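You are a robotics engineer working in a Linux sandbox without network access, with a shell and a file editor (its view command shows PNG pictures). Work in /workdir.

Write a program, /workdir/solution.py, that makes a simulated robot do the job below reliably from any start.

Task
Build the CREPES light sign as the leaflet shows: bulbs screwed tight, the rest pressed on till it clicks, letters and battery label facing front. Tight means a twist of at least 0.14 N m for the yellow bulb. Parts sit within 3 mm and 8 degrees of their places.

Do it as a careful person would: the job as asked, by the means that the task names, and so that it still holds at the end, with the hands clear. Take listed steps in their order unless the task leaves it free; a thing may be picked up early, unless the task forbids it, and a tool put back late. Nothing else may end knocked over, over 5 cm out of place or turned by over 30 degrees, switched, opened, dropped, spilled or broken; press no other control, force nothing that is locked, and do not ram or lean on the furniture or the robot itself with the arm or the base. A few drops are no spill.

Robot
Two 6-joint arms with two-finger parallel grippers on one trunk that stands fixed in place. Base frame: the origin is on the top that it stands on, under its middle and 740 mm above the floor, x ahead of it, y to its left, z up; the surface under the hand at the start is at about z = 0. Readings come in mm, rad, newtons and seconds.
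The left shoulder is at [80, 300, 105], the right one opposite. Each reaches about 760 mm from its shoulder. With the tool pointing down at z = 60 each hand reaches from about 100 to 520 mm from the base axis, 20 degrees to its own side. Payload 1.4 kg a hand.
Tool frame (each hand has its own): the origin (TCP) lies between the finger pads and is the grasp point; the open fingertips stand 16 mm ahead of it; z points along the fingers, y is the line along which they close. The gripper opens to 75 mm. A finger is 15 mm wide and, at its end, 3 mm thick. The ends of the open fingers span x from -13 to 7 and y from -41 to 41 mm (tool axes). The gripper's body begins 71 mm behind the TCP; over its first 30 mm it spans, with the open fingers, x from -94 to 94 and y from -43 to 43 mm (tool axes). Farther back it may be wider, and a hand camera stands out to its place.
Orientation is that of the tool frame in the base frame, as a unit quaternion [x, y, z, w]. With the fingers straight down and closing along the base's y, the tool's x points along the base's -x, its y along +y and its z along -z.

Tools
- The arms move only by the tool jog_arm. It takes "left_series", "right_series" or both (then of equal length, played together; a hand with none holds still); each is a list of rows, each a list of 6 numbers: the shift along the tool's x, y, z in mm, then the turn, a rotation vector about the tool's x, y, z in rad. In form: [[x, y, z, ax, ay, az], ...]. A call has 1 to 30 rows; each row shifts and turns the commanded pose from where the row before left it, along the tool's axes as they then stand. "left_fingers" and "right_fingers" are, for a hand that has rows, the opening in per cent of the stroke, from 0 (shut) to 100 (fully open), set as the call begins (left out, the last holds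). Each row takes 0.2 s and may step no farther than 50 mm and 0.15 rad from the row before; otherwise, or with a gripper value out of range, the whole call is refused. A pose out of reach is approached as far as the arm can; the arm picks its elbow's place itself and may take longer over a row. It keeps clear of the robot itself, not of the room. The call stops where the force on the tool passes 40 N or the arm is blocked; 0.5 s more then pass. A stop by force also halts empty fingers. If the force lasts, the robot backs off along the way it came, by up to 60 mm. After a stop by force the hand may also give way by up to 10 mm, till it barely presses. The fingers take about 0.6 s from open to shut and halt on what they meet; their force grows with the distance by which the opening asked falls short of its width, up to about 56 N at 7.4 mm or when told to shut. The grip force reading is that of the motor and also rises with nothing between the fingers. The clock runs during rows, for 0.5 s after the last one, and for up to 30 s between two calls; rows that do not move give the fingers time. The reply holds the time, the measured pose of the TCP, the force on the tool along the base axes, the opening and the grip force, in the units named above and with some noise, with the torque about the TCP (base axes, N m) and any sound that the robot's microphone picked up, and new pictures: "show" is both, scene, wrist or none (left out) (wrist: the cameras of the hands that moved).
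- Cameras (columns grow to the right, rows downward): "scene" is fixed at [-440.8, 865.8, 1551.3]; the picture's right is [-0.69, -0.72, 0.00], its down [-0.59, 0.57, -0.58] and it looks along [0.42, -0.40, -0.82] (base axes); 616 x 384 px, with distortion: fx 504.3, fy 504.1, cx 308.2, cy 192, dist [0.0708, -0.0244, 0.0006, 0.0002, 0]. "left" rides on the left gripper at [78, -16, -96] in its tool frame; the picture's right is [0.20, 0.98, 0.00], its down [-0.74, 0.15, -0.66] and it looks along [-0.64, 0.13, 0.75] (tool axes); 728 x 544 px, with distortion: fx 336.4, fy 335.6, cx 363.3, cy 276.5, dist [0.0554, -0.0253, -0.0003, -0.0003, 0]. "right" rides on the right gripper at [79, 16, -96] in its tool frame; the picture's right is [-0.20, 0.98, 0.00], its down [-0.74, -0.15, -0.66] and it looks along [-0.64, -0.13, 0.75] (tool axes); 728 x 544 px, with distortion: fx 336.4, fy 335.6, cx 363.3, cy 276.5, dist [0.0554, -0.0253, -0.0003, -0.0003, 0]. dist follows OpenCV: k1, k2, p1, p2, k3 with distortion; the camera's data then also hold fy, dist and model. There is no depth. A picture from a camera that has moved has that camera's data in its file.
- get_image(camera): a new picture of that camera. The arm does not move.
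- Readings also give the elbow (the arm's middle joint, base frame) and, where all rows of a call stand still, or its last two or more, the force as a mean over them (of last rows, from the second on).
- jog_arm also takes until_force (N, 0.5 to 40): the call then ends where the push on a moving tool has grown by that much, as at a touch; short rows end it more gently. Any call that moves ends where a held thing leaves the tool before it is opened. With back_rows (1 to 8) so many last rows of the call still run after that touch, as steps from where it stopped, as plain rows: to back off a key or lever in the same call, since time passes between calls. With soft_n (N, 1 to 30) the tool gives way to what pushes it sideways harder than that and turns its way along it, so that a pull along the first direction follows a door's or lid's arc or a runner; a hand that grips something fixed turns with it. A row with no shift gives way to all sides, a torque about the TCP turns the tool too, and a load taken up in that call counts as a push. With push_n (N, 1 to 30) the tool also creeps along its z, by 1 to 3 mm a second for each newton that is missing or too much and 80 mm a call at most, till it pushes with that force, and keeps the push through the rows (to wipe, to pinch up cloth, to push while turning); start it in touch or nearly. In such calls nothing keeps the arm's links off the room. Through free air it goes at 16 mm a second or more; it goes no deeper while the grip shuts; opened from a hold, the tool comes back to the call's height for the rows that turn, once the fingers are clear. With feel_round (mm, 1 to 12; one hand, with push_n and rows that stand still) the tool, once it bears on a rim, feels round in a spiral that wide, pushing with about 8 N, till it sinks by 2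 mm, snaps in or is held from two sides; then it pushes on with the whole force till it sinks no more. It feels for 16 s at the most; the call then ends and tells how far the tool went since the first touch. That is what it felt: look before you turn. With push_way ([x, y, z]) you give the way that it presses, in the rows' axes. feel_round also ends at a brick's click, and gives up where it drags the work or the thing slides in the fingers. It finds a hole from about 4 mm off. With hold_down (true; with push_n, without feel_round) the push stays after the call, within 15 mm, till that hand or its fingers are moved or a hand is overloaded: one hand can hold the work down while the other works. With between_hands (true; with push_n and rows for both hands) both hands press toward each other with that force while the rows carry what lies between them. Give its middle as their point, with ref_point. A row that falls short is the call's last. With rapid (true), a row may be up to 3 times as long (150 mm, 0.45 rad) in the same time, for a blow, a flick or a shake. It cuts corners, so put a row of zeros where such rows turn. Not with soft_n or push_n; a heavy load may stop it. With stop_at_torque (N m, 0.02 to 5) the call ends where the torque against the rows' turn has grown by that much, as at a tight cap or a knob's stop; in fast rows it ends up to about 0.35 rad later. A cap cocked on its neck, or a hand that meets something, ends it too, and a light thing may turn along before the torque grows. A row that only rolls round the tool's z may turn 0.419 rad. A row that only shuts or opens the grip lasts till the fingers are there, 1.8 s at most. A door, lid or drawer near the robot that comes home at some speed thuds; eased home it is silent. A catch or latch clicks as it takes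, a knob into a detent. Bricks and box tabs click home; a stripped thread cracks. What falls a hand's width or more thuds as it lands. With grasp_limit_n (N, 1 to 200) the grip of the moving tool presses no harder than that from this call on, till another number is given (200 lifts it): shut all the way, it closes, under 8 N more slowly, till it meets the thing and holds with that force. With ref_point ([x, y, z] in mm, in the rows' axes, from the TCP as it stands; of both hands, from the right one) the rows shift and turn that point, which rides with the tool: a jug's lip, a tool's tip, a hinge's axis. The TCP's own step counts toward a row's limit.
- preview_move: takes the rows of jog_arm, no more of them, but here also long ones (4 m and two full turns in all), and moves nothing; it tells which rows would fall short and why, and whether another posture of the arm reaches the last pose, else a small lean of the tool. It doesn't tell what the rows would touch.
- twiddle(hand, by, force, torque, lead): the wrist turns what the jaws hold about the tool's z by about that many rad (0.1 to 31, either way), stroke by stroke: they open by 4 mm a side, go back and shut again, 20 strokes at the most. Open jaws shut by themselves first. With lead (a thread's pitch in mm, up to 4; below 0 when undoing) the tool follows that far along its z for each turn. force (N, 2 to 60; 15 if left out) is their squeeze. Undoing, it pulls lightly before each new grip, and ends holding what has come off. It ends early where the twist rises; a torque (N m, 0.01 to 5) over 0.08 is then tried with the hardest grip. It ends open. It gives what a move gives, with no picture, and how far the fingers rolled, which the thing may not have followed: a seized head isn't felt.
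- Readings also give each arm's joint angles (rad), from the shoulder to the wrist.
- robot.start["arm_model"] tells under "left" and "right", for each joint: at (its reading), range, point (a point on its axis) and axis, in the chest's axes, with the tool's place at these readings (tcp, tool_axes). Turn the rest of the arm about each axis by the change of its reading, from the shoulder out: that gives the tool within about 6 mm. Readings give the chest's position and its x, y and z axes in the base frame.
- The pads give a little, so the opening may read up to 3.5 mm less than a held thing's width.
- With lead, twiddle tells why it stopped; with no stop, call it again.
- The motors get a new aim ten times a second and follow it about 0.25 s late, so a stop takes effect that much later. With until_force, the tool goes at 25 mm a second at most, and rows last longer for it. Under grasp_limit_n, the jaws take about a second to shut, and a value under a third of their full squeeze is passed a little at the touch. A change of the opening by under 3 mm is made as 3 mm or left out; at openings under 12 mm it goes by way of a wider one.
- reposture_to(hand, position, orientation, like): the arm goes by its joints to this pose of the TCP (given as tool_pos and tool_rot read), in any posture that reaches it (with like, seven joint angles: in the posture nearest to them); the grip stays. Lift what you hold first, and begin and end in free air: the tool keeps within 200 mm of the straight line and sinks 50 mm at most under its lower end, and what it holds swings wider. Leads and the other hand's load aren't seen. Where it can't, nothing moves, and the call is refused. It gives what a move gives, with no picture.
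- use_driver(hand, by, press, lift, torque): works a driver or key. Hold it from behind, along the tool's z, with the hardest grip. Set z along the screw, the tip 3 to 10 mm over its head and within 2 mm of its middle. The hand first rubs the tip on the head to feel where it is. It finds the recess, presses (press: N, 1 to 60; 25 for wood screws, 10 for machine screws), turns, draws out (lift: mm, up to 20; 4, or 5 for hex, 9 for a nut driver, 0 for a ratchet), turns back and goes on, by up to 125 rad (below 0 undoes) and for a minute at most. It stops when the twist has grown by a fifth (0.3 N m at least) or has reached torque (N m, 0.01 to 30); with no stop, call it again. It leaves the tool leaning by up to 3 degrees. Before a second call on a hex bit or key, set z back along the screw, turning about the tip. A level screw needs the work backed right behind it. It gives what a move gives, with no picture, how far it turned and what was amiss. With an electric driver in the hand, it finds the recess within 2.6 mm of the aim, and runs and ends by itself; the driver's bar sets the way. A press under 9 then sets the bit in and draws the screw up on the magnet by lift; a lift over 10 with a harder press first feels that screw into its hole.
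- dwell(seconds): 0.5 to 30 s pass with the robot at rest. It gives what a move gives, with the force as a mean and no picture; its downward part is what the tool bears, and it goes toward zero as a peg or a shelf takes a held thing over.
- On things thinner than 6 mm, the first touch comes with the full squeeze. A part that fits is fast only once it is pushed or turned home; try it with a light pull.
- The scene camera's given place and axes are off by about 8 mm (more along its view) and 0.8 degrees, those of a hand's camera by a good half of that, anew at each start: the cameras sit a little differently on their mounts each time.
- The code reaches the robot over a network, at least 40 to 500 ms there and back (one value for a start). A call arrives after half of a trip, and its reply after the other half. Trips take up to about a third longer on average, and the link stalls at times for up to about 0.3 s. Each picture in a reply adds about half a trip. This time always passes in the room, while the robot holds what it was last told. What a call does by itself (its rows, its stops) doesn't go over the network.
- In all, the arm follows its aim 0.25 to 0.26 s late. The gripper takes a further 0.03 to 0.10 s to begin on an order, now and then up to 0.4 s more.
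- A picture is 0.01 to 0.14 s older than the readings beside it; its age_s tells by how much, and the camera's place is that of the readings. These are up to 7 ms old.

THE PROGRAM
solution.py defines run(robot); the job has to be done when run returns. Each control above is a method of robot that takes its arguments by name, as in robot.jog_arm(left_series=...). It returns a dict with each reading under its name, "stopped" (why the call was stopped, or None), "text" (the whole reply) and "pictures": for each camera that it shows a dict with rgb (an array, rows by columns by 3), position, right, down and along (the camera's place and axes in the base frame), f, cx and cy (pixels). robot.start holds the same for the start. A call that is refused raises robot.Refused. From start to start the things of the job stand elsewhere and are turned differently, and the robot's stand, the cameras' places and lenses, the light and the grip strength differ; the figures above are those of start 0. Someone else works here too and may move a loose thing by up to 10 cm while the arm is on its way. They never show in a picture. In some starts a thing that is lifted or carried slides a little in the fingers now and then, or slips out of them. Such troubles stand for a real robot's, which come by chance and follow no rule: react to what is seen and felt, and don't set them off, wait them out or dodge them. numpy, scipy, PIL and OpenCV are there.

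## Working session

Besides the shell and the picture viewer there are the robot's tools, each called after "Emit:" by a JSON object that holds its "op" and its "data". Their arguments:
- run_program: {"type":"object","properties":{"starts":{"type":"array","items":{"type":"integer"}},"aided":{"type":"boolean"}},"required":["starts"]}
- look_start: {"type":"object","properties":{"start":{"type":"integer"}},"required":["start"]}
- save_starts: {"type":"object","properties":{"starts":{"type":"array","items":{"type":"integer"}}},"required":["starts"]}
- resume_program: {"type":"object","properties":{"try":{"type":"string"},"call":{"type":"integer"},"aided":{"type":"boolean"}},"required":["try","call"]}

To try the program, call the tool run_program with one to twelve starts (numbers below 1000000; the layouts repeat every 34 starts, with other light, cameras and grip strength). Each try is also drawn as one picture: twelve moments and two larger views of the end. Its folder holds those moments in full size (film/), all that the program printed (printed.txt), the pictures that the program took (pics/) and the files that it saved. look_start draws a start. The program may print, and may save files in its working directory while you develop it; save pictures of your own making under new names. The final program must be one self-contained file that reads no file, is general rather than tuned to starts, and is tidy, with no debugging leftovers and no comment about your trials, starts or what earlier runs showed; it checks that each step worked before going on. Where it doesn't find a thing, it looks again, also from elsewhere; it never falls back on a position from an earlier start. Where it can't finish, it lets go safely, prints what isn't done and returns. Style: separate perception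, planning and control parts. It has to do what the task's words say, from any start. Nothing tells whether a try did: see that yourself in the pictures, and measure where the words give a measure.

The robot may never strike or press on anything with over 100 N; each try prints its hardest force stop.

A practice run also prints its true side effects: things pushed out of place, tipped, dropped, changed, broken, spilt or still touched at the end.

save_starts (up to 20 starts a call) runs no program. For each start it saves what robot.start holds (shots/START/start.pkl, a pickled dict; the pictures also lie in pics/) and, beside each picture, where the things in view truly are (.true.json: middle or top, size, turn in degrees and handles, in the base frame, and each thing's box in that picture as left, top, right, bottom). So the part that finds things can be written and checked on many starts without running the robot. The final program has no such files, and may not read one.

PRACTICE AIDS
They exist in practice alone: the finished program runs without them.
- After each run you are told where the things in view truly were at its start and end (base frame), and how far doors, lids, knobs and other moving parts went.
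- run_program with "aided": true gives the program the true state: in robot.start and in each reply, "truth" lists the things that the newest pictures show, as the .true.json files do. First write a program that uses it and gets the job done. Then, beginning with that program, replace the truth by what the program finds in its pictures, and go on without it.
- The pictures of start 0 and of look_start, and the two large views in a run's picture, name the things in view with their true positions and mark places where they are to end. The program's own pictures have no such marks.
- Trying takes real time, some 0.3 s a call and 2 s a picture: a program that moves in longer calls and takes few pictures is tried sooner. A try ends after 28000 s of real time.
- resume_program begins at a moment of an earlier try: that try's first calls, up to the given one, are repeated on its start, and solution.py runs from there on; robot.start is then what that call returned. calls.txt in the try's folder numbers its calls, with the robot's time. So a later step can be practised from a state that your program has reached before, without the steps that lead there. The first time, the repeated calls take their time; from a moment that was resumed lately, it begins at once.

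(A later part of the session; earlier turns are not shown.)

```bash
cd /workdir && wc -l src/*.py dev/*.py && cat src/00_head.py src/10_geometry.py src/20_solids.py
```

```text
    12 src/00_head.py
   133 src/10_geometry.py
   192 src/20_solids.py
    86 src/30_parts.py
   220 src/40_vision.py
   120 src/45_calibration.py
   144 src/55_grips.py
   112 src/60_space.py
   117 src/65_transfers.py
    46 src/67_views.py
   114 src/70_rig.py
    62 src/75_eyes.py
    69 src/78_room.py
   129 src/80_moves.py
    26 src/85_screwing.py
    29 dev/ba0.py
     8 dev/build.py
    10 dev/c1.py
    23 dev/c2.py
    34 dev/ex.py
    37 dev/kin.py
    15 dev/lay.py
    14 dev/mont.py
    61 dev/p1.py
    13 dev/rec.py
     5 dev/sh.py
    33 dev/shape.py
  1608 dev/sol.py
    22 dev/t1.py
    21 dev/t2.py
    33 dev/t3.py
    38 dev/t4.py
    22 dev/t5.py
    40 dev/t6.py
    32 dev/t7.py
    12 dev/trace.py
    34 dev/u.py
   106 dev/x1.py
   174 dev/x2.py
  4006 total
"""Builds the CREPES light sign: bulbs, dimmer knob, battery pack and letters, in the leaflet's order."""

from dataclasses import dataclass, field
from itertools import product

import cv2
import numpy as np
from scipy import ndimage
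from scipy.spatial import ConvexHull
from scipy.spatial.transform import Rotation


# ----------------------------------------------------------------------------------------------
# Geometry and arm kinematics (mm, rad; poses are 4 x 4 matrices and may be stacked)
# ----------------------------------------------------------------------------------------------

HANDS = ("left", "right")
SIDE = {"left": 1.0, "right": -1.0}
OTHER = {"left": "right", "right": "left"}
UP = np.array([0.0, 0.0, 1.0])

ARM_FOOT = np.array([60.0, 300.0, 105.0])
SHOULDER_OFFSET, UPPER_ARM, FOREARM, FOREARM_BEND, WRIST_LINK = 20.0, 264.0, 252.2, 0.2402, 74.0
WRIST_TO_TCP = np.array([44.0, 0.0, 166.2])
# The joints' ranges, narrowed to keep off the stretched elbow, the wrist's singularity and the trunk.
JOINT_LOW = np.array([-1.9, -0.9, 0.42, -1.536, 0.35, -2.059])
JOINT_HIGH = np.array([1.9, 2.059, 2.8, 1.536, 2.79, 2.059])


def turn(axis, angle):
    """Rotation matrices about a coordinate axis (0, 1 or 2)."""
    angle = np.asarray(angle, float)
    i, j = (axis + 1) % 3, (axis + 2) % 3
    out = np.zeros(angle.shape + (3, 3))
    out[..., axis, axis] = 1.0
    out[..., i, i] = out[..., j, j] = np.cos(angle)
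    out[..., j, i] = np.sin(angle)
    out[..., i, j] = -np.sin(angle)
    return out


def pose(rotation=np.eye(3), position=(0.0, 0.0, 0.0)):
    rotation, position = np.asarray(rotation, float), np.asarray(position, float)
    out = np.zeros(np.broadcast_shapes(rotation.shape[:-2], position.shape[:-1]) + (4, 4))
    out[..., :3, :3], out[..., :3, 3], out[..., 3, 3] = rotation, position, 1.0
    return out


def shift(x, y, z):
    return pose(position=(x, y, z))


def inverse(frame):
    rotation = np.swapaxes(frame[..., :3, :3], -1, -2)
    return pose(rotation, -np.einsum("...ij,...j->...i", rotation, frame[..., :3, 3]))


def carry(frame, points):
    """Points (..., n, 3) or one point, taken through one pose or a stack of poses."""
    points = np.asarray(points, float)
    if points.ndim == 1:
        return frame[..., :3, :3] @ points + frame[..., :3, 3]
    return points @ np.swapaxes(frame[..., :3, :3], -1, -2) + frame[..., None, :3, 3]


def to_step(frame):
    """A pose as six numbers: shift, then rotation vector."""
    return np.concatenate([frame[:3, 3], Rotation.from_matrix(frame[:3, :3]).as_rotvec()])


def from_step(step):
    return pose(Rotation.from_rotvec(step[3:]).as_matrix(), step[:3])


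def blend(start, end, share):
    """The pose that share of the way along the straight line and the shortest turn."""
    return start @ from_step(share * to_step(inverse(start) @ end))


def apart(a, b):
    """Distance and angle between two poses."""
    step = to_step(inverse(a) @ b)
    return np.linalg.norm(step[:3]), np.linalg.norm(step[3:])


def unit(vectors):
    vectors = np.asarray(vectors, float)
    return vectors / np.maximum(np.linalg.norm(vectors, axis=-1, keepdims=True), 1e-9)


def wrap(angle):
    return (angle + np.pi) % (2 * np.pi) - np.pi


def swing(source, target):
    """The smallest rotation that takes one direction to another."""
    axis = np.cross(unit(source), unit(target))
    angle = np.arctan2(np.linalg.norm(axis), unit(source) @ unit(target))
    return Rotation.from_rotvec(unit(axis) * angle).as_matrix()


def arm_chain(hand, joints):
    """The tool pose, and a point on each joint's axis and that axis, for stacked joint angles."""
    side = SIDE[hand]
    q = np.moveaxis(np.asarray(joints, float), -1, 0)
    yaw = turn(2, -side * q[0])
    foot = np.broadcast_to(ARM_FOOT * [1, side, 1], yaw.shape[:-1])
    shoulder = foot + SHOULDER_OFFSET * yaw[..., 0]
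    elbow = shoulder + UPPER_ARM * (yaw @ turn(1, q[1]))[..., 2]
    knuckle = elbow + FOREARM * (yaw @ turn(1, q[1] + q[2] - FOREARM_BEND))[..., 2]
    pitched = yaw @ turn(1, q[1] + q[2] + q[3])
    wrist = knuckle + WRIST_LINK * pitched[..., 2]
    tool = pitched @ turn(0, -side * (q[4] - np.pi / 2)) @ turn(2, -side * q[5])
    points = np.stack([foot, shoulder, elbow, knuckle, wrist, wrist], -2)
    axes = np.stack([-side * yaw[..., 2], yaw[..., 1], yaw[..., 1], yaw[..., 1],
                     -side * pitched[..., 0], -side * tool[..., 2]], -2)
    return pose(tool, wrist + tool @ WRIST_TO_TCP), points, axes


def arm_pose(hand, joints):
    return arm_chain(hand, joints)[0]


def arm_joints(hand, tool):
    """Elbow-up joint angles for stacked tool poses; beyond reach the elbow bends the wrong way."""
    side = SIDE[hand]
    rotation = tool[..., :3, :3]
    wrist = tool[..., :3, 3] - rotation @ WRIST_TO_TCP - ARM_FOOT * [1, side, 1]
    yaw = np.arctan2(wrist[..., 1], wrist[..., 0])
    local = turn(2, -yaw) @ rotation
    sway = -np.arcsin(np.clip(local[..., 1, 2], -1, 1))
    pitch = np.arctan2(local[..., 0, 2], local[..., 2, 2])
    roll = np.arctan2(local[..., 1, 0], local[..., 1, 1])
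    out = np.hypot(wrist[..., 0], wrist[..., 1]) - SHOULDER_OFFSET - WRIST_LINK * np.sin(pitch)
    high = wrist[..., 2] - WRIST_LINK * np.cos(pitch)
    cosine = (out ** 2 + high ** 2 - UPPER_ARM ** 2 - FOREARM ** 2) / (2 * UPPER_ARM * FOREARM)
    bend = np.arccos(np.clip(cosine, -1, 1)) - np.clip(cosine - 1, 0, 1)
    lift = np.arctan2(out, high) - np.arctan2(FOREARM * np.sin(bend), UPPER_ARM + FOREARM * np.cos(bend))
    elbow = bend + FOREARM_BEND
    return np.stack([-side * yaw, lift, elbow, wrap(pitch - lift - elbow), np.pi / 2 - side * sway, -side * roll], -1)


def joint_room(joints):
    """How far (rad) stacked joint angles stay from their limits."""
    return np.minimum(joints - JOINT_LOW, JOINT_HIGH - joints).min(-1)
# ----------------------------------------------------------------------------------------------
# Solid models
# ----------------------------------------------------------------------------------------------

NOTHING, BLUE, BLACK, RED, YELLOW, GREY, CREAM, BRASS, STEEL, TABLE = range(10)


class Outline:
    """A plane figure (outer loops counter-clockwise, holes clockwise) that tells what it covers."""

    SCALE = 4.0

    def __init__(self, loops):
        self.loops = [np.asarray(loop, float) for loop in loops]
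        corners = np.concatenate(self.loops)
        self.low, self.high = corners.min(0), corners.max(0)
        size = np.ceil((self.high - self.low) * self.SCALE).astype(int) + 1
        self.mask = np.zeros(size[::-1], np.uint8)
        cv2.fillPoly(self.mask, [np.int32(np.round((loop - self.low) * self.SCALE)) for loop in self.loops], 1)

    def covers(self, a, b):
        col = np.round((a - self.low[0]) * self.SCALE).astype(int)
        row = np.round((b - self.low[1]) * self.SCALE).astype(int)
        rows, cols = self.mask.shape
        within = (col >= 0) & (col < cols) & (row >= 0) & (row < rows)
        return within & (self.mask[row.clip(0, rows - 1), col.clip(0, cols - 1)] > 0)


def spaced(a, b, spacing):
    """Evenly spaced points on the segment from a to b, its ends left out."""
    count = max(1, int(round(np.linalg.norm(np.subtract(b, a)) / spacing)))
    return np.asarray(a) + np.outer((np.arange(count) + 0.5) / count, np.subtract(b, a))


def edge_rows(points, first, second, radius):
    """Rows of an edge table: the middle of the rounding, the two faces' normals and the radius."""
    points = np.atleast_2d(points)
    first, second = (np.broadcast_to(n, points.shape) for n in (first, second))
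    agree = np.sum(first * second, 1, keepdims=True)
    middle = points - radius * (first + second) / (1 + agree)
    return np.hstack([middle, first, second, np.full_like(agree, radius)])


class Prism:
    """An outline drawn out along the z of its frame."""

    def __init__(self, loops, bottom, top, material, bevel=0.0, frame=np.eye(4)):
        self.outline, self.bottom, self.top = Outline(loops), bottom, top
        self.material, self.bevel, self.frame = material, bevel, frame
        self.low, self.high = np.append(self.outline.low, bottom), np.append(self.outline.high, top)

    def holds(self, p):
        return self.outline.covers(p[:, 0], p[:, 1]) & (p[:, 2] >= self.bottom) & (p[:, 2] <= self.top)

    def edges(self, spacing):
        rows = []
        for loop in self.outline.loops:
            ends = np.roll(loop, -1, 0)
            normals = np.c_[unit(ends - loop)[:, ::-1] * [1, -1], np.zeros(len(loop))]
            for a, b, normal, before in zip(loop, ends, normals, np.roll(normals, 1, 0)):
                for z, cap in ((self.bottom, -UP), (self.top, UP)):
                    rows.append(edge_rows(spaced([*a, z], [*b, z], spacing), normal, cap, self.bevel))
                if np.cross(before, normal)[2] > 0:
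                    upright = spaced([*a, self.bottom], [*a, self.top], spacing)
                    rows.append(edge_rows(upright, before, normal, self.bevel))
        return np.vstack(rows)


class Lathe:
    """A counter-clockwise (radius, height) profile turned about the z of its frame."""

    def __init__(self, profile, material, frame=np.eye(4)):
        self.outline, self.material, self.frame = Outline([profile]), material, frame
        reach = self.outline.high[0]
        self.low = np.array([-reach, -reach, self.outline.low[1]])
        self.high = np.array([reach, reach, self.outline.high[1]])

    def holds(self, p):
        return self.outline.covers(np.hypot(p[:, 0], p[:, 1]), p[:, 2])

    def edges(self, spacing):
        profile = self.outline.loops[0]
        ends = np.roll(profile, -1, 0)
        normals = unit(ends - profile)[:, ::-1] * [1, -1]
        count = int(np.clip(2 * np.pi * self.high[0] / spacing, 12, 48))
        angles = 2 * np.pi * np.arange(count) / count

        def around(flat, offset=0.0):
            return turn(2, angles + offset) @ [flat[0], 0.0, flat[1]]

        rows, half = [], np.pi / count
        for a, b, normal, before in zip(profile, ends, normals, np.roll(normals, 1, 0)):
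            if a[0] > 0 and before[0] * normal[1] - before[1] * normal[0] > 0:
                rows.append(edge_rows(around(a), around(before), around(normal), 0.0))
            if normal[0] > 0.1:
                for point in spaced(a, b, spacing):
                    rows.append(edge_rows(around(point), around(normal, -half), around(normal, half), 0.0))
        return np.vstack(rows)


class Hull:
    """The convex hull of some points."""

    def __init__(self, points, material):
        self.hull, self.material, self.frame = ConvexHull(points), material, np.eye(4)
        self.low, self.high = self.hull.min_bound, self.hull.max_bound

    def holds(self, p):
        return np.all(p @ self.hull.equations[:, :3].T + self.hull.equations[:, 3] <= 0, 1)

    def edges(self, spacing):
        rows, normals = [], self.hull.equations[:, :3]
        for face, (corners, neighbours) in enumerate(zip(self.hull.simplices, self.hull.neighbors)):
            for k, other in enumerate(neighbours):
                if other > face and normals[face] @ normals[other] < 0.999:
                    a, b = self.hull.points[np.sort(np.delete(corners, k))]
                    rows.append(edge_rows(spaced(a, b, spacing), normals[face], normals[other], 0.0))
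        return np.vstack(rows)


def rectangle(x0, x1, y0, y1):
    return [(x0, y0), (x1, y0), (x1, y1), (x0, y1)]


def box(x0, x1, y0, y1, z0, z1, material, bevel=0.0):
    return Prism([rectangle(x0, x1, y0, y1)], z0, z1, material, bevel)


def rod(x, y, radius, bottom, top, material, bore=0.0):
    return Lathe(rectangle(bore, radius, bottom, top), material, shift(x, y, 0))


def pin(x, y, radius, bottom, top, material):
    profile = [(0, bottom), (radius, bottom), (radius, top - 1), (radius - 1, top), (0, top)]
    return Lathe(profile, material, shift(x, y, 0))


class Model:
    """A rigid thing: its edges for fitting to pictures and its voxels (1 mm) for sight lines."""

    def __init__(self, solids, spacing=3.0):
        self.solids = solids
        bounds = [carry(s.frame, list(product(*zip(s.low, s.high)))) for s in solids]
        self.low, self.high = np.vstack(bounds).min(0), np.vstack(bounds).max(0)
        self.middle = (self.low + self.high) / 2
        self.corners = np.array(list(product(*zip(self.low, self.high))))
        self.origin = np.floor(self.low) - 1
        self.voxels = np.zeros(np.ceil(self.high - self.origin).astype(int) + 1, np.uint8)
        tables = []
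        for index, (solid, bound) in enumerate(zip(solids, bounds)):
            first = np.floor(bound.min(0) - self.origin).astype(int)
            last = np.ceil(bound.max(0) - self.origin).astype(int)
            for layer in range(first[2], last[2]):
                cells = np.mgrid[first[0]:last[0], first[1]:last[1], layer:layer + 1].reshape(3, -1).T
                filled = solid.holds(carry(inverse(solid.frame), cells + self.origin + 0.5))
                self.voxels[tuple(cells[filled].T)] = solid.material
            rows, rotation = solid.edges(spacing), solid.frame[:3, :3]
            tables.append(np.c_[carry(solid.frame, rows[:, :3]), rows[:, 3:6] @ rotation.T,
                                rows[:, 6:9] @ rotation.T, rows[:, 9], np.full(len(rows), index)])
        table = np.vstack(tables)
        self.points, self.first, self.second = table[:, :3], table[:, 3:6], table[:, 6:9]
        self.radius, self.owner = table[:, 9:10], table[:, 10].astype(int)
        self.material = np.array([solid.material for solid in solids])[self.owner]
        self.sharp = np.sum(self.first * self.second, 1) < 0.75

    def material_at(self, points):
        cells = np.floor(points - self.origin).astype(np.int32)
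        cells = np.clip(cells, 0, np.array(self.voxels.shape, np.int32) - 1)
        return self.voxels[cells[..., 0], cells[..., 1], cells[..., 2]]

    def first_hit(self, starts, directions):
        """The material that each ray meets first."""
        with np.errstate(divide="ignore", invalid="ignore"):
            a, b = (self.low - starts) / directions, (self.high - starts) / directions
        enter = np.maximum(np.nanmax(np.minimum(a, b), 1), 0.0)
        length = np.nanmin(np.maximum(a, b), 1) - enter
        hit = np.zeros(len(starts), np.uint8)
        for begin in np.arange(0.0, 480.0, 30.0):
            open_ = np.flatnonzero((hit == NOTHING) & (length > begin))
            if not len(open_):
                break
            along = enter[open_, None] + begin + np.arange(0.5, 30.0, 1.5)
            met = self.material_at(starts[open_, None] + along[..., None] * directions[open_, None])
            hit[open_] = met[np.arange(len(open_)), (met > 0).argmax(1)]
        return hit

    def skin(self, spacing):
        """Points on the surface, about that far apart."""
        filled = self.voxels > 0
        cells = np.argwhere(filled & ~ndimage.binary_erosion(filled))
        _, keep = np.unique(cells // spacing, axis=0, return_index=True)
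        return cells[keep] + self.origin + 0.5
```

```bash
cd /workdir && cat src/30_parts.py src/40_vision.py src/45_calibration.py
```

```text
# ----------------------------------------------------------------------------------------------
# The kit: shapes of its parts (origin under the middle, x to the reader's right, y to the back)
# ----------------------------------------------------------------------------------------------

WORD = "CREPES"
FRONT_ROW, BACK_ROW, LOW_STEP, HIGH_STEP = -40.0, 45.0, 30.5, 62.0
SOCKETS, SHAFT, HOLDER = (-108.0, -36.0, 36.0, 108.0), -175.3, 179.0
LETTER_PLACES = 62.0 * (np.arange(6) - 2.5)
SOCKET_RIM, SHAFT_TOP, HOLDER_RIM, PEG_TOP = 49.4, 46.0, 52.6, 73.0
GLOBE_CENTRE, GLOBE_RADIUS = 46.5, 19.5


def arc(x, y, rx, ry, first, last, count):
    angles = np.radians(np.linspace(first, last, count))
    return np.c_[x + rx * np.cos(angles), y + ry * np.sin(angles)]


def pen_stroke(path, width):
    aside = unit(np.gradient(path, axis=0, edge_order=2))[:, ::-1] * [1, -1] * width / 2
    return np.vstack([path + aside, (path - aside)[::-1]])


def glyph(letter):
    """The loops of a letter's red face, as (x, z) seen from the front."""
    stem = [(-23, 87), (-23, 17), (-11, 17), (-11, 44)]
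    eye = np.vstack([[(-11, 75)], arc(1.6, 65.5, 9.5, 9.5, 90, -90, 9), [(-11, 56)]])
    return {
        "C": [pen_stroke(np.vstack([arc(0.9, 63, 18, 18, 42.5, 180, 10), arc(0.9, 40, 18, 18, 180, 317.5, 10)]), 12)],
        "E": [[(-22.4, 17), (22.4, 17), (22.4, 28.7), (-10.8, 28.7), (-10.8, 46.2), (16.2, 46.2), (16.2, 57.8),
               (-10.8, 57.8), (-10.8, 75.4), (22.4, 75.4), (22.4, 87), (-22.4, 87)]],
        "P": [np.vstack([stem, arc(1.6, 65.5, 21.5, 21.5, -90, 90, 13)]), eye],
        "R": [np.vstack([stem, [(-3.8, 44), (9, 17), (22.3, 17)], arc(1.6, 65.5, 21.5, 21.5, -70, 90, 12)]), eye],
        "S": [pen_stroke(np.vstack([arc(0, 66.3, 16.7, 14.7, 32.5, 245.5, 15),
                                    arc(0, 36.9, 16.7, 14.7, 65.5, -147.5, 15)]), 12)],
    }[letter]


def letter_model(letter):
    face = Prism(glyph(letter), -10, 10, RED, frame=pose(turn(0, np.pi / 2)))
    return Model([box(-25, 25, -15, 15, 0, 17, BLACK, 0.6), face], 2.5)


def bulb_model():
    globe = arc(0, GLOBE_CENTRE, GLOBE_RADIUS, GLOBE_RADIUS, -39, 89.9, 13)
    globe[-1, 0] = 0.0
    return Model([Lathe([(0, 0), (6.7, 0), (12.95, 5.8), (12.95, 21.2), (0, 21.2)], STEEL),
                  Lathe(np.vstack([[(0, 21.2), (12.5, 21.2), (13.9, 29)], globe]), YELLOW)], 2.0)


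def knob_model():
    return Model([Lathe([(0, 0), (14, 0), (14, 19.5), (12.5, 21), (0, 21)], CREAM)], 1.8)


def battery_model():
    return Model([box(-20, 20, -14, 14, 0, 75, GREY, 2.0)], 2.5)


def base_model():
    ring = [(13.5, LOW_STEP), (18.5, LOW_STEP), (18.5, SOCKET_RIM), (15.1, SOCKET_RIM), (13.5, SOCKET_RIM - 1.5)]
    holder = [rectangle(-24.3, 24.3, -18.4, 18.4), rectangle(-20.4, 20.4, -14.3, 14.3)[::-1]]
    solids = [box(-210, 210, -74.9, 74.9, 0, LOW_STEP, BLUE, 1.5),
              box(-210, 210, 15, 74.9, LOW_STEP - 4, HIGH_STEP, BLUE, 1.5),
              Prism(holder, LOW_STEP, HOLDER_RIM, BLACK, 0.3, shift(HOLDER, FRONT_ROW, 0)),
              rod(SHAFT, FRONT_ROW, 6.8, LOW_STEP, 33.5, STEEL), pin(SHAFT, FRONT_ROW, 2.9, 33.5, SHAFT_TOP, STEEL)]
    solids += [Lathe(ring, BLACK, shift(x, FRONT_ROW, 0)) for x in SOCKETS]
    solids += [rod(x, FRONT_ROW, 4, LOW_STEP - 1, 31, BRASS) for x in SOCKETS]
    solids += [pin(x + dx, BACK_ROW, 2.65, HIGH_STEP, PEG_TOP, BRASS) for x in LETTER_PLACES for dx in (-13, 13)]
    return Model(solids, 4.0)


# Sections of a finger in the tool frame: z, front x, back x, inner face, outer face at front and at back.
FINGER = [(16.2, 6.7, -5.5, 0.0, 2.8, 2.8), (-12.2, 8.3, -26.6, 0.0, 6.6, 2.5), (-54.6, 9.4, -65.8, 3.0, 23.2, 8.0)]
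FINGER_ROOT = (-66.0, 10.0, -100.0, 0.0, 23.0, 12.0)
STROKE = 75.0


def finger_rings(sections, side):
    return np.array([[(front, side * inner, z), (front, side * thick, z), (back, side * thin, z),
                      (back, side * inner, z)] for z, front, back, inner, thick, thin in sections])


def fingers_model(sides, gap):
    rings = [finger_rings(FINGER, side) + [0, side * gap / 2, 0] for side in sides]
    model = Model([Hull(ring[k:k + 2].reshape(-1, 3), BLACK) for ring in rings for k in (0, 1)], 2.0)
    model.sharp[:] = False
    return model
# ----------------------------------------------------------------------------------------------
# Perception: pictures and fitting models to them
# ----------------------------------------------------------------------------------------------


def ramp(values, low, high):
    return np.clip((values - low) / (high - low), 0.0, 1.0)


def commonest(values):
    counts, borders = np.histogram(values, 60)
    peak = np.argmax(ndimage.uniform_filter1d(counts, 5))
    return (borders[peak] + borders[peak + 1]) / 2


class Picture:
    """One camera picture with its lens and, for each material, how much each pixel looks like it."""

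    def __init__(self, shot):
        axes = np.array([shot["right"], shot["down"], shot["along"]], float).T
        self.given = pose(Rotation.from_matrix(axes).as_matrix(), shot["position"])
        self.camera = self.given
        self.focal = np.array([shot["f"], shot.get("fy", shot["f"])], float)
        self.centre = np.array([shot["cx"], shot["cy"]], float) - 0.5
        self.lens = np.array(shot.get("dist", np.zeros(5)), float)
        self.rgb = cv2.GaussianBlur(np.asarray(shot["rgb"], np.float32), (0, 0), 0.7)
        self.size = np.array(self.rgb.shape[1::-1])
        self.hidden = np.zeros(self.rgb.shape[:2], np.uint8)
        self.looks = self._classify()

    def _classify(self):
        red, green, blue = cv2.split(cv2.GaussianBlur(self.rgb, (0, 0), 0.6) + 4.0)
        bright = np.maximum(np.maximum(red, green), blue)
        looks = np.zeros((TABLE + 1,) + red.shape, np.float32)
        looks[NOTHING] = 1.0
        looks[BLUE] = ramp((blue - red) / (blue + red + 30.0), 0.04, 0.16)
        looks[RED] = np.maximum(ramp(red / green, 1.45, 2.1), ramp(red - green, 24.0, 42.0))
        looks[RED] *= ramp((green - blue) / np.maximum(red - green, 1.0), 0.55, 0.38)
        looks[YELLOW] = ramp(green / blue, 1.6, 2.3) * ramp(red / green, 1.55, 1.42)
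        looks[BLACK] = ramp(bright, 105.0, 65.0) * ramp(blue - red, 45.0, 25.0) * (1 - looks[RED])
        looks[BRASS] = ramp(blue / red, 1.3, 0.9)
        looks[STEEL] = (1 - looks[[BLUE, RED, YELLOW]].max(0)) * ramp(bright, 30.0, 50.0)
        cool, warm = (cv2.GaussianBlur(np.log(channel / green), (0, 0), 1.0) for channel in (blue, red))
        beige = (cool > -0.42) & (cool < -0.19) & (warm > 0.0) & (warm < 0.22) & (green > 60.0)
        cool, warm = (tint - (commonest(tint[beige]) if beige.sum() > 500 else usual)
                      for tint, usual in ((cool, -0.27), (warm, 0.11)))
        neutral = ramp(np.abs(warm + 0.01), 0.10, 0.07) * ramp(green, 45.0, 65.0)
        looks[GREY] = neutral * ramp(cool, 0.06, 0.11) * ramp(cool, 0.36, 0.28)
        looks[CREAM] = neutral * ramp(cool, 0.03, 0.06) * ramp(cool, 0.19, 0.14)
        looks[TABLE] = ramp(np.abs(warm), 0.07, 0.05) * ramp(cool, 0.045, 0.03) * ramp(cool, -0.16, -0.12)
        looks[TABLE] *= ramp(green, 40.0, 55.0)
        return np.uint8(255 * looks)

    def look_of(self, materials, pixels):
        """How much (0 to 1) each pixel looks like the material given for it."""
        cells = np.clip(np.round(pixels), 0, self.size - 1).astype(int)
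        return self.looks[materials, cells[..., 1], cells[..., 0]] / 255.0

    def project(self, points):
        """Pixels of points given in the camera's axes."""
        flat = points[..., :2] / np.maximum(points[..., 2:], 1e-3)
        square = np.minimum(np.sum(flat ** 2, -1, keepdims=True), 2.5)
        k1, k2, p1, p2, k3 = self.lens
        x, y = flat[..., :1], flat[..., 1:]
        skew = np.concatenate([2 * p1 * x * y + p2 * (square + 2 * x * x),
                               2 * p2 * x * y + p1 * (square + 2 * y * y)], -1)
        skew = np.clip(skew, -0.01, 0.01)
        return (flat * (1 + square * (k1 + square * (k2 + square * k3))) + skew) * self.focal + self.centre

    def rays(self, pixels):
        """Directions, in the camera's axes, of pixels."""
        matrix = np.array([[self.focal[0], 0, self.centre[0]], [0, self.focal[1], self.centre[1]], [0, 0, 1]])
        flat = cv2.undistortPoints(np.asarray(pixels, float).reshape(-1, 1, 2), matrix, self.lens)[:, 0]
        return np.c_[flat, np.ones(len(flat))]

    def pixels_of(self, points):
        """Pixels of points given in the room."""
        return self.project(carry(inverse(self.camera), points))

    def colours(self, pixels):
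        pixels = np.asarray(pixels, np.float32)
        return cv2.remap(self.rgb, pixels[..., 0], pixels[..., 1], cv2.INTER_LINEAR, borderMode=cv2.BORDER_REPLICATE)

    def shows(self, pixels, border=3):
        """Which pixels lie in the picture and are not covered by the hand."""
        within = np.all((pixels > border) & (pixels < self.size - 1 - border), -1)
        cells = np.clip(pixels, 0, self.size - 1).astype(int)
        return within & (self.hidden[cells[..., 1], cells[..., 0]] == 0)

    def cover(self, points, grow, mask=None):
        """Marks the hull of points (camera axes) as hiding what lies behind it."""
        points = points[points[:, 2] > 8.0]
        if len(points) > 2:
            hull = cv2.convexHull(np.int32(np.clip(self.project(points), -4000, 4000)))
            mask = self.hidden if mask is None else mask
            cv2.fillConvexPoly(mask, hull, 1)
            cv2.polylines(mask, [hull], True, 1, 2 * grow + 1)


class Contour:
    """The edges of a model that a camera sees, with the material on each side of them."""

    def __init__(self, model, seen_from, picture, blockers=()):
        eye = inverse(seen_from)[:3, 3]
        view = unit(model.points - eye)
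        a, b = np.sum(model.first * view, 1), np.sum(model.second * view, 1)
        rim = a * b < 0
        crease = (np.maximum(a, b) < -0.12) & model.sharp
        keep = np.flatnonzero(rim | crease)
        view, rim, first, second = view[keep], rim[keep, None], model.first[keep], model.second[keep]
        outward = unit(np.where(rim, np.abs(b[keep, None]) * first + np.abs(a[keep, None]) * second, first + second))
        points = model.points[keep] + model.radius[keep] * outward
        across = np.where(rim, outward, unit(np.cross(view, np.cross(first, second))))
        near_first = (a < b)[keep, None]
        near, far = np.where(near_first, first, second), np.where(near_first, second, first)
        lifted = points + np.where(rim, 1.4 * near - model.sharp[keep, None] * far, near + far)
        seen = carry(seen_from, points)
        visible = (seen[:, 2] > 20.0) & picture.shows(picture.project(seen), -25)
        visible[visible] = model.first_hit(lifted[visible], -view[visible]) == NOTHING
        for blocker, frame in blockers:
            into = inverse(frame) @ seen_from
            visible[visible] = blocker.first_hit(carry(into, lifted[visible]),
                                                 -view[visible] @ into[:3, :3].T) == NOTHING
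        self.index = keep[visible]
        self.points, self.across, self.rim = points[visible], across[visible], rim[visible, 0]
        self.inner = model.material[self.index]
        behind = model.first_hit(self.points + 1.6 * self.across, view[visible])
        self.outer = np.where(self.rim, behind, self.inner)

    def in_picture(self, seen_from, picture):
        """Camera points, pixels and unit normals in the picture."""
        seen = carry(seen_from, self.points)
        across = self.across @ seen_from[:3, :3].T
        pixels = picture.project(seen)
        along = unit(picture.project(seen + 0.2 * np.cross(across, unit(seen))) - pixels)
        normals = along[:, ::-1] * [1, -1]
        sign = np.sign(np.sum(normals * (picture.project(seen + 0.2 * across) - pixels), 1))
        return seen, pixels, normals * sign[:, None]

    def match(self, picture, pixels, normals, reach):
        """How far along its normal each edge is found (pixels), and how well it shows (0 to 1)."""
        steps = np.arange(-np.ceil(2 * reach) - 3, np.ceil(2 * reach) + 4)
        line = pixels[:, None] + steps[None, :, None] * normals[:, None]
        beside = normals[:, None, ::-1] * [1.2, -1.2]
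        colour = sum(picture.colours(line + k * beside) for k in (-1, 0, 1)) / 3
        rows = np.arange(len(pixels))
        slope = np.linalg.norm(colour[:, 4:-2] - colour[:, 2:-4], axis=2)
        level = (colour[:, 5:-1] + colour[:, 1:-5]).sum(2) / 6 + 25.0
        inner, outer = (np.where(np.isin(side, (GREY, CREAM)), STEEL, side) for side in (self.inner, self.outer))
        own, other = picture.look_of(inner[:, None], line), picture.look_of(outer[:, None], line)
        plain = (inner == outer) | (inner == STEEL)
        beyond = np.where((self.outer == NOTHING)[:, None], 1 - 0.85 * own, other)
        fitting = own[:, 1:-5] * np.where(plain[:, None], np.maximum(other, 0.5), beyond)[:, 5:-1]
        contrast = np.maximum(slope - 2.0, 0.0) / level
        strength = contrast / (contrast + 0.08) * fitting * picture.shows(line[:, 3:-3])
        peak = np.zeros(slope.shape, bool)
        peak[:, 1:-1] = (slope[:, 1:-1] >= slope[:, :-2]) & (slope[:, 1:-1] > slope[:, 2:])
        steps = steps[3:-3]
        best = np.argmax(strength * peak * np.exp(-0.5 * (steps / (1.2 * reach)) ** 2), 1).clip(1, len(steps) - 2)
        before, at, after = (slope[rows, best + k] for k in (-1, 0, 1))
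        fine = np.clip(0.5 * (after - before) / np.maximum(2 * at - before - after, 1e-6), -0.5, 0.5)
        return steps[best] + fine, (strength * peak)[rows, best] * picture.shows(pixels)


def edge_jacobian(points, seen, normals, rotation, picture):
    """Pixels that each edge moves along its normal for a small step of the model in its own axes."""
    scaled = normals * picture.focal / seen[:, 2:]
    pull = np.c_[scaled, -np.sum(scaled * seen[:, :2], 1) / seen[:, 2]] @ rotation
    return np.c_[pull, np.cross(points, pull)]


@dataclass
class Fit:
    """A model's pose in the camera's axes, what the picture tells of it, and the share of edges met."""
    seen_from: np.ndarray
    information: np.ndarray
    support: float
    count: int


def fit_model(model, picture, guess, spread, reaches, blockers=(), start=None):
    """Moves a model till its edges lie on those of the picture; spread is the guess's covariance."""
    current, firmness = guess if start is None else start, np.linalg.inv(spread)
    information, support, count = np.zeros((6, 6)), 0.0, 0
    for reach in reaches:
        contour = Contour(model, current, picture, blockers)
        if len(contour.points) < 8:
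            return Fit(current, np.zeros((6, 6)), 0.0, 0)
        trust = np.where(contour.inner != contour.outer, 1.0, 0.4 if reach < 5 else 0.1)
        trust = np.where(np.isin(contour.inner, (GREY, CREAM)), 1.0, trust * np.where(contour.rim, 1.0, 0.5))
        for _ in range(2):
            _, pixels, normals = contour.in_picture(current, picture)
            offsets, strength = contour.match(picture, pixels, normals, reach)
            found = pixels + offsets[:, None] * normals
            scale = max(0.35 * reach, 0.5)
            for _ in range(3):
                seen = carry(current, contour.points)
                miss = np.sum((found - picture.project(seen)) * normals, 1)
                weight = trust * strength / (1 + (miss / scale) ** 2) / (2.0 * scale) ** 2
                jacobian = edge_jacobian(contour.points, seen, normals, current[:3, :3], picture)
                information = jacobian.T @ (weight[:, None] * jacobian)
                pull = jacobian.T @ (weight * miss) - firmness @ to_step(inverse(guess) @ current)
                current = current @ from_step(np.linalg.solve(information + firmness, pull))
        usable = picture.shows(pixels) * trust
        met = usable * ramp(strength, 0.1, 0.35) * (np.abs(miss) < 1.5)
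        support, count = met.sum() / max(usable.sum(), 1.0), int((met > 0.1).sum())
    return Fit(current, information, support, count)


def spread_of(shifts, turns, about=(0.0, 0.0, 0.0), axes=np.eye(3)):
    """Covariance of a pose step, from deviations (mm, degrees) along given axes about a point."""
    deviations = np.concatenate([np.broadcast_to(shifts, 3), np.radians(np.broadcast_to(turns, 3))])
    spread = adjoint(pose(axes, about)) * deviations
    return spread @ spread.T


def adjoint(frame):
    """Takes a small step in a frame's own axes to the same step in its parent's."""
    rotation = frame[:3, :3]
    return np.block([[rotation, np.cross(frame[:3, 3], rotation.T).T], [np.zeros((3, 3)), rotation]])
# ----------------------------------------------------------------------------------------------
# Perception: where the tools and cameras truly are
# ----------------------------------------------------------------------------------------------


def steps_of(frames):
    """to_step for a stack of poses."""
    turns = Rotation.from_matrix(frames[..., :3, :3].reshape(-1, 3, 3)).as_rotvec()
    return np.concatenate([frames[..., :3, 3], turns.reshape(frames.shape[:-2] + (3,))], -1)


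def on_table(x, y, yaw):
    x, y = np.broadcast_arrays(x, y)
    return pose(turn(2, yaw), np.stack([x, y, np.zeros(x.shape)], -1))


def heading(frame):
    return np.arctan2(frame[..., 1, 0], frame[..., 0, 0])


def gravity_load(hand, joints):
    """A rough figure for the torque (N m) that the arm's own weight puts on each joint."""
    tool, points, axes = arm_chain(hand, joints)
    masses = [((points[..., 1, :] + points[..., 2, :]) / 2, 1.3, 2), ((points[..., 2, :] + points[..., 3, :]) / 2, 1.0, 3),
              (points[..., 3, :], 0.4, 4), (points[..., 4, :], 0.4, 5), (carry(tool, [-44.0, 0.0, -90.0]), 0.8, 6)]
    return sum(np.sum(np.cross(place[..., None, :] - points, -9.81e-3 * mass * UP) * axes, -1) * (np.arange(6) < borne_by)
               for place, mass, borne_by in masses)


@dataclass
class Sighting:
    """A thing's measured pose from one hand; expected is None for the sign's base."""
    hand: str
    joints: np.ndarray
    from_tool: np.ndarray
    whiten: np.ndarray
    expected: np.ndarray


class Calibration:
    """Each joint's offset, gain and sag, and the place of the sign's base, fitted to all sightings."""

    USUAL_POSTURE = np.array([0.0, 0.5, 1.4, 1.1, np.pi / 2, 0.0])
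    DEVIATIONS = np.concatenate([np.tile(np.repeat([0.05, 0.008, 0.003], 6), 2), [500.0, 500.0, 2.0]])

    def __init__(self):
        self.values = np.zeros(len(self.DEVIATIONS))
        self.spread = np.diag(self.DEVIATIONS ** 2)
        self.sightings = []

    @property
    def base(self):
        return on_table(*self.values[-3:])

    def error(self, hand, joints, values=None):
        """What has to be added to joint readings."""
        values = self.values if values is None else values
        offset, gain, sag = np.split(values[..., 18 * HANDS.index(hand):][..., :18], 3, -1)
        return offset + gain * (joints - self.USUAL_POSTURE) + sag * gravity_load(hand, joints)

    def true_joints(self, hand, joints):
        return joints + self.error(hand, joints)

    def true_tool(self, hand, joints):
        return arm_pose(hand, self.true_joints(hand, joints))

    def read_joints(self, hand, tool):
        """The readings at which the tool truly has these poses."""
        true = arm_joints(hand, tool)
        return true - self.error(hand, true - self.error(hand, true))

    def doubt(self, hand, joints):
        """Covariance of the true tool pose, as a step in its own axes."""
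        trials = self.values + np.diag(self.DEVIATIONS) * 1e-3
        moved = arm_pose(hand, joints + self.error(hand, joints, trials))
        jacobian = steps_of(inverse(self.true_tool(hand, joints)) @ moved).T / (self.DEVIATIONS * 1e-3)
        return jacobian @ self.spread @ jacobian.T + spread_of(1.5, 0.25)

    def learn(self, hand, joints, mount, fit, expected=None):
        """Takes in a fit of the base, or of a loose thing whose height and tilt are as expected."""
        from_tool = mount @ fit.seen_from
        lever = adjoint(inverse(from_tool))
        spread = np.linalg.inv(fit.information + np.linalg.inv(spread_of(300, 60))) + lever @ spread_of(1.0, 0.2) @ lever.T
        if expected is not None:
            spread += spread_of([300, 300, 0.5], [0.3, 0.3, 60], axes=expected[:3, :3].T)
        elif not any(sighting.expected is None for sighting in self.sightings):
            first = self.true_tool(hand, joints) @ from_tool
            self.values[-3:] = *first[:2, 3], heading(first)
        self.sightings.append(Sighting(hand, joints, from_tool, np.linalg.inv(np.linalg.cholesky(spread)), expected))
        for _ in range(6):
            if self._improve() < 0.01:
                break

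    def _misses(self, trials):
        """The whitened misses (trial, sighting, 6) for a stack of trial values."""
        base, misses = on_table(*trials[:, -3:].T)[:, None], []
        for hand in HANDS:
            own = [sighting for sighting in self.sightings if sighting.hand == hand]
            if own:
                joints, from_tool, whiten = (np.array([getattr(sighting, name) for sighting in own])
                                             for name in ("joints", "from_tool", "whiten"))
                expected = np.stack([base[:, 0] if s.expected is None else np.broadcast_to(s.expected, base[:, 0].shape)
                                     for s in own], 1)
                seen = arm_pose(hand, joints + self.error(hand, joints, trials[:, None])) @ from_tool
                misses.append(np.einsum("sij,tsj->tsi", whiten, steps_of(inverse(expected) @ seen)))
        return np.concatenate(misses, 1)

    def _improve(self):
        """One robust Gauss-Newton step; returns its size."""
        count = len(self.values)
        misses = self._misses(self.values + np.vstack([np.zeros(count), np.diag(self.DEVIATIONS) * 1e-4]))
        slopes = ((misses[1:] - misses[0]) / 1e-4).reshape(count, -1)
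        sizes = np.sum(misses[0] ** 2, 1)
        weights = np.repeat(1 / (1 + sizes / max(16.0, 3 * np.median(sizes))), 6)
        pull = self.values / self.DEVIATIONS * (np.arange(count) < count - 3)
        spread = np.linalg.inv((slopes * weights) @ slopes.T + np.eye(count))
        step = -spread @ (slopes @ (weights * misses[0].ravel()) + pull)
        self.values += step * self.DEVIATIONS
        self.spread = spread * np.outer(self.DEVIATIONS, self.DEVIATIONS)
        return np.abs(step).max()
```

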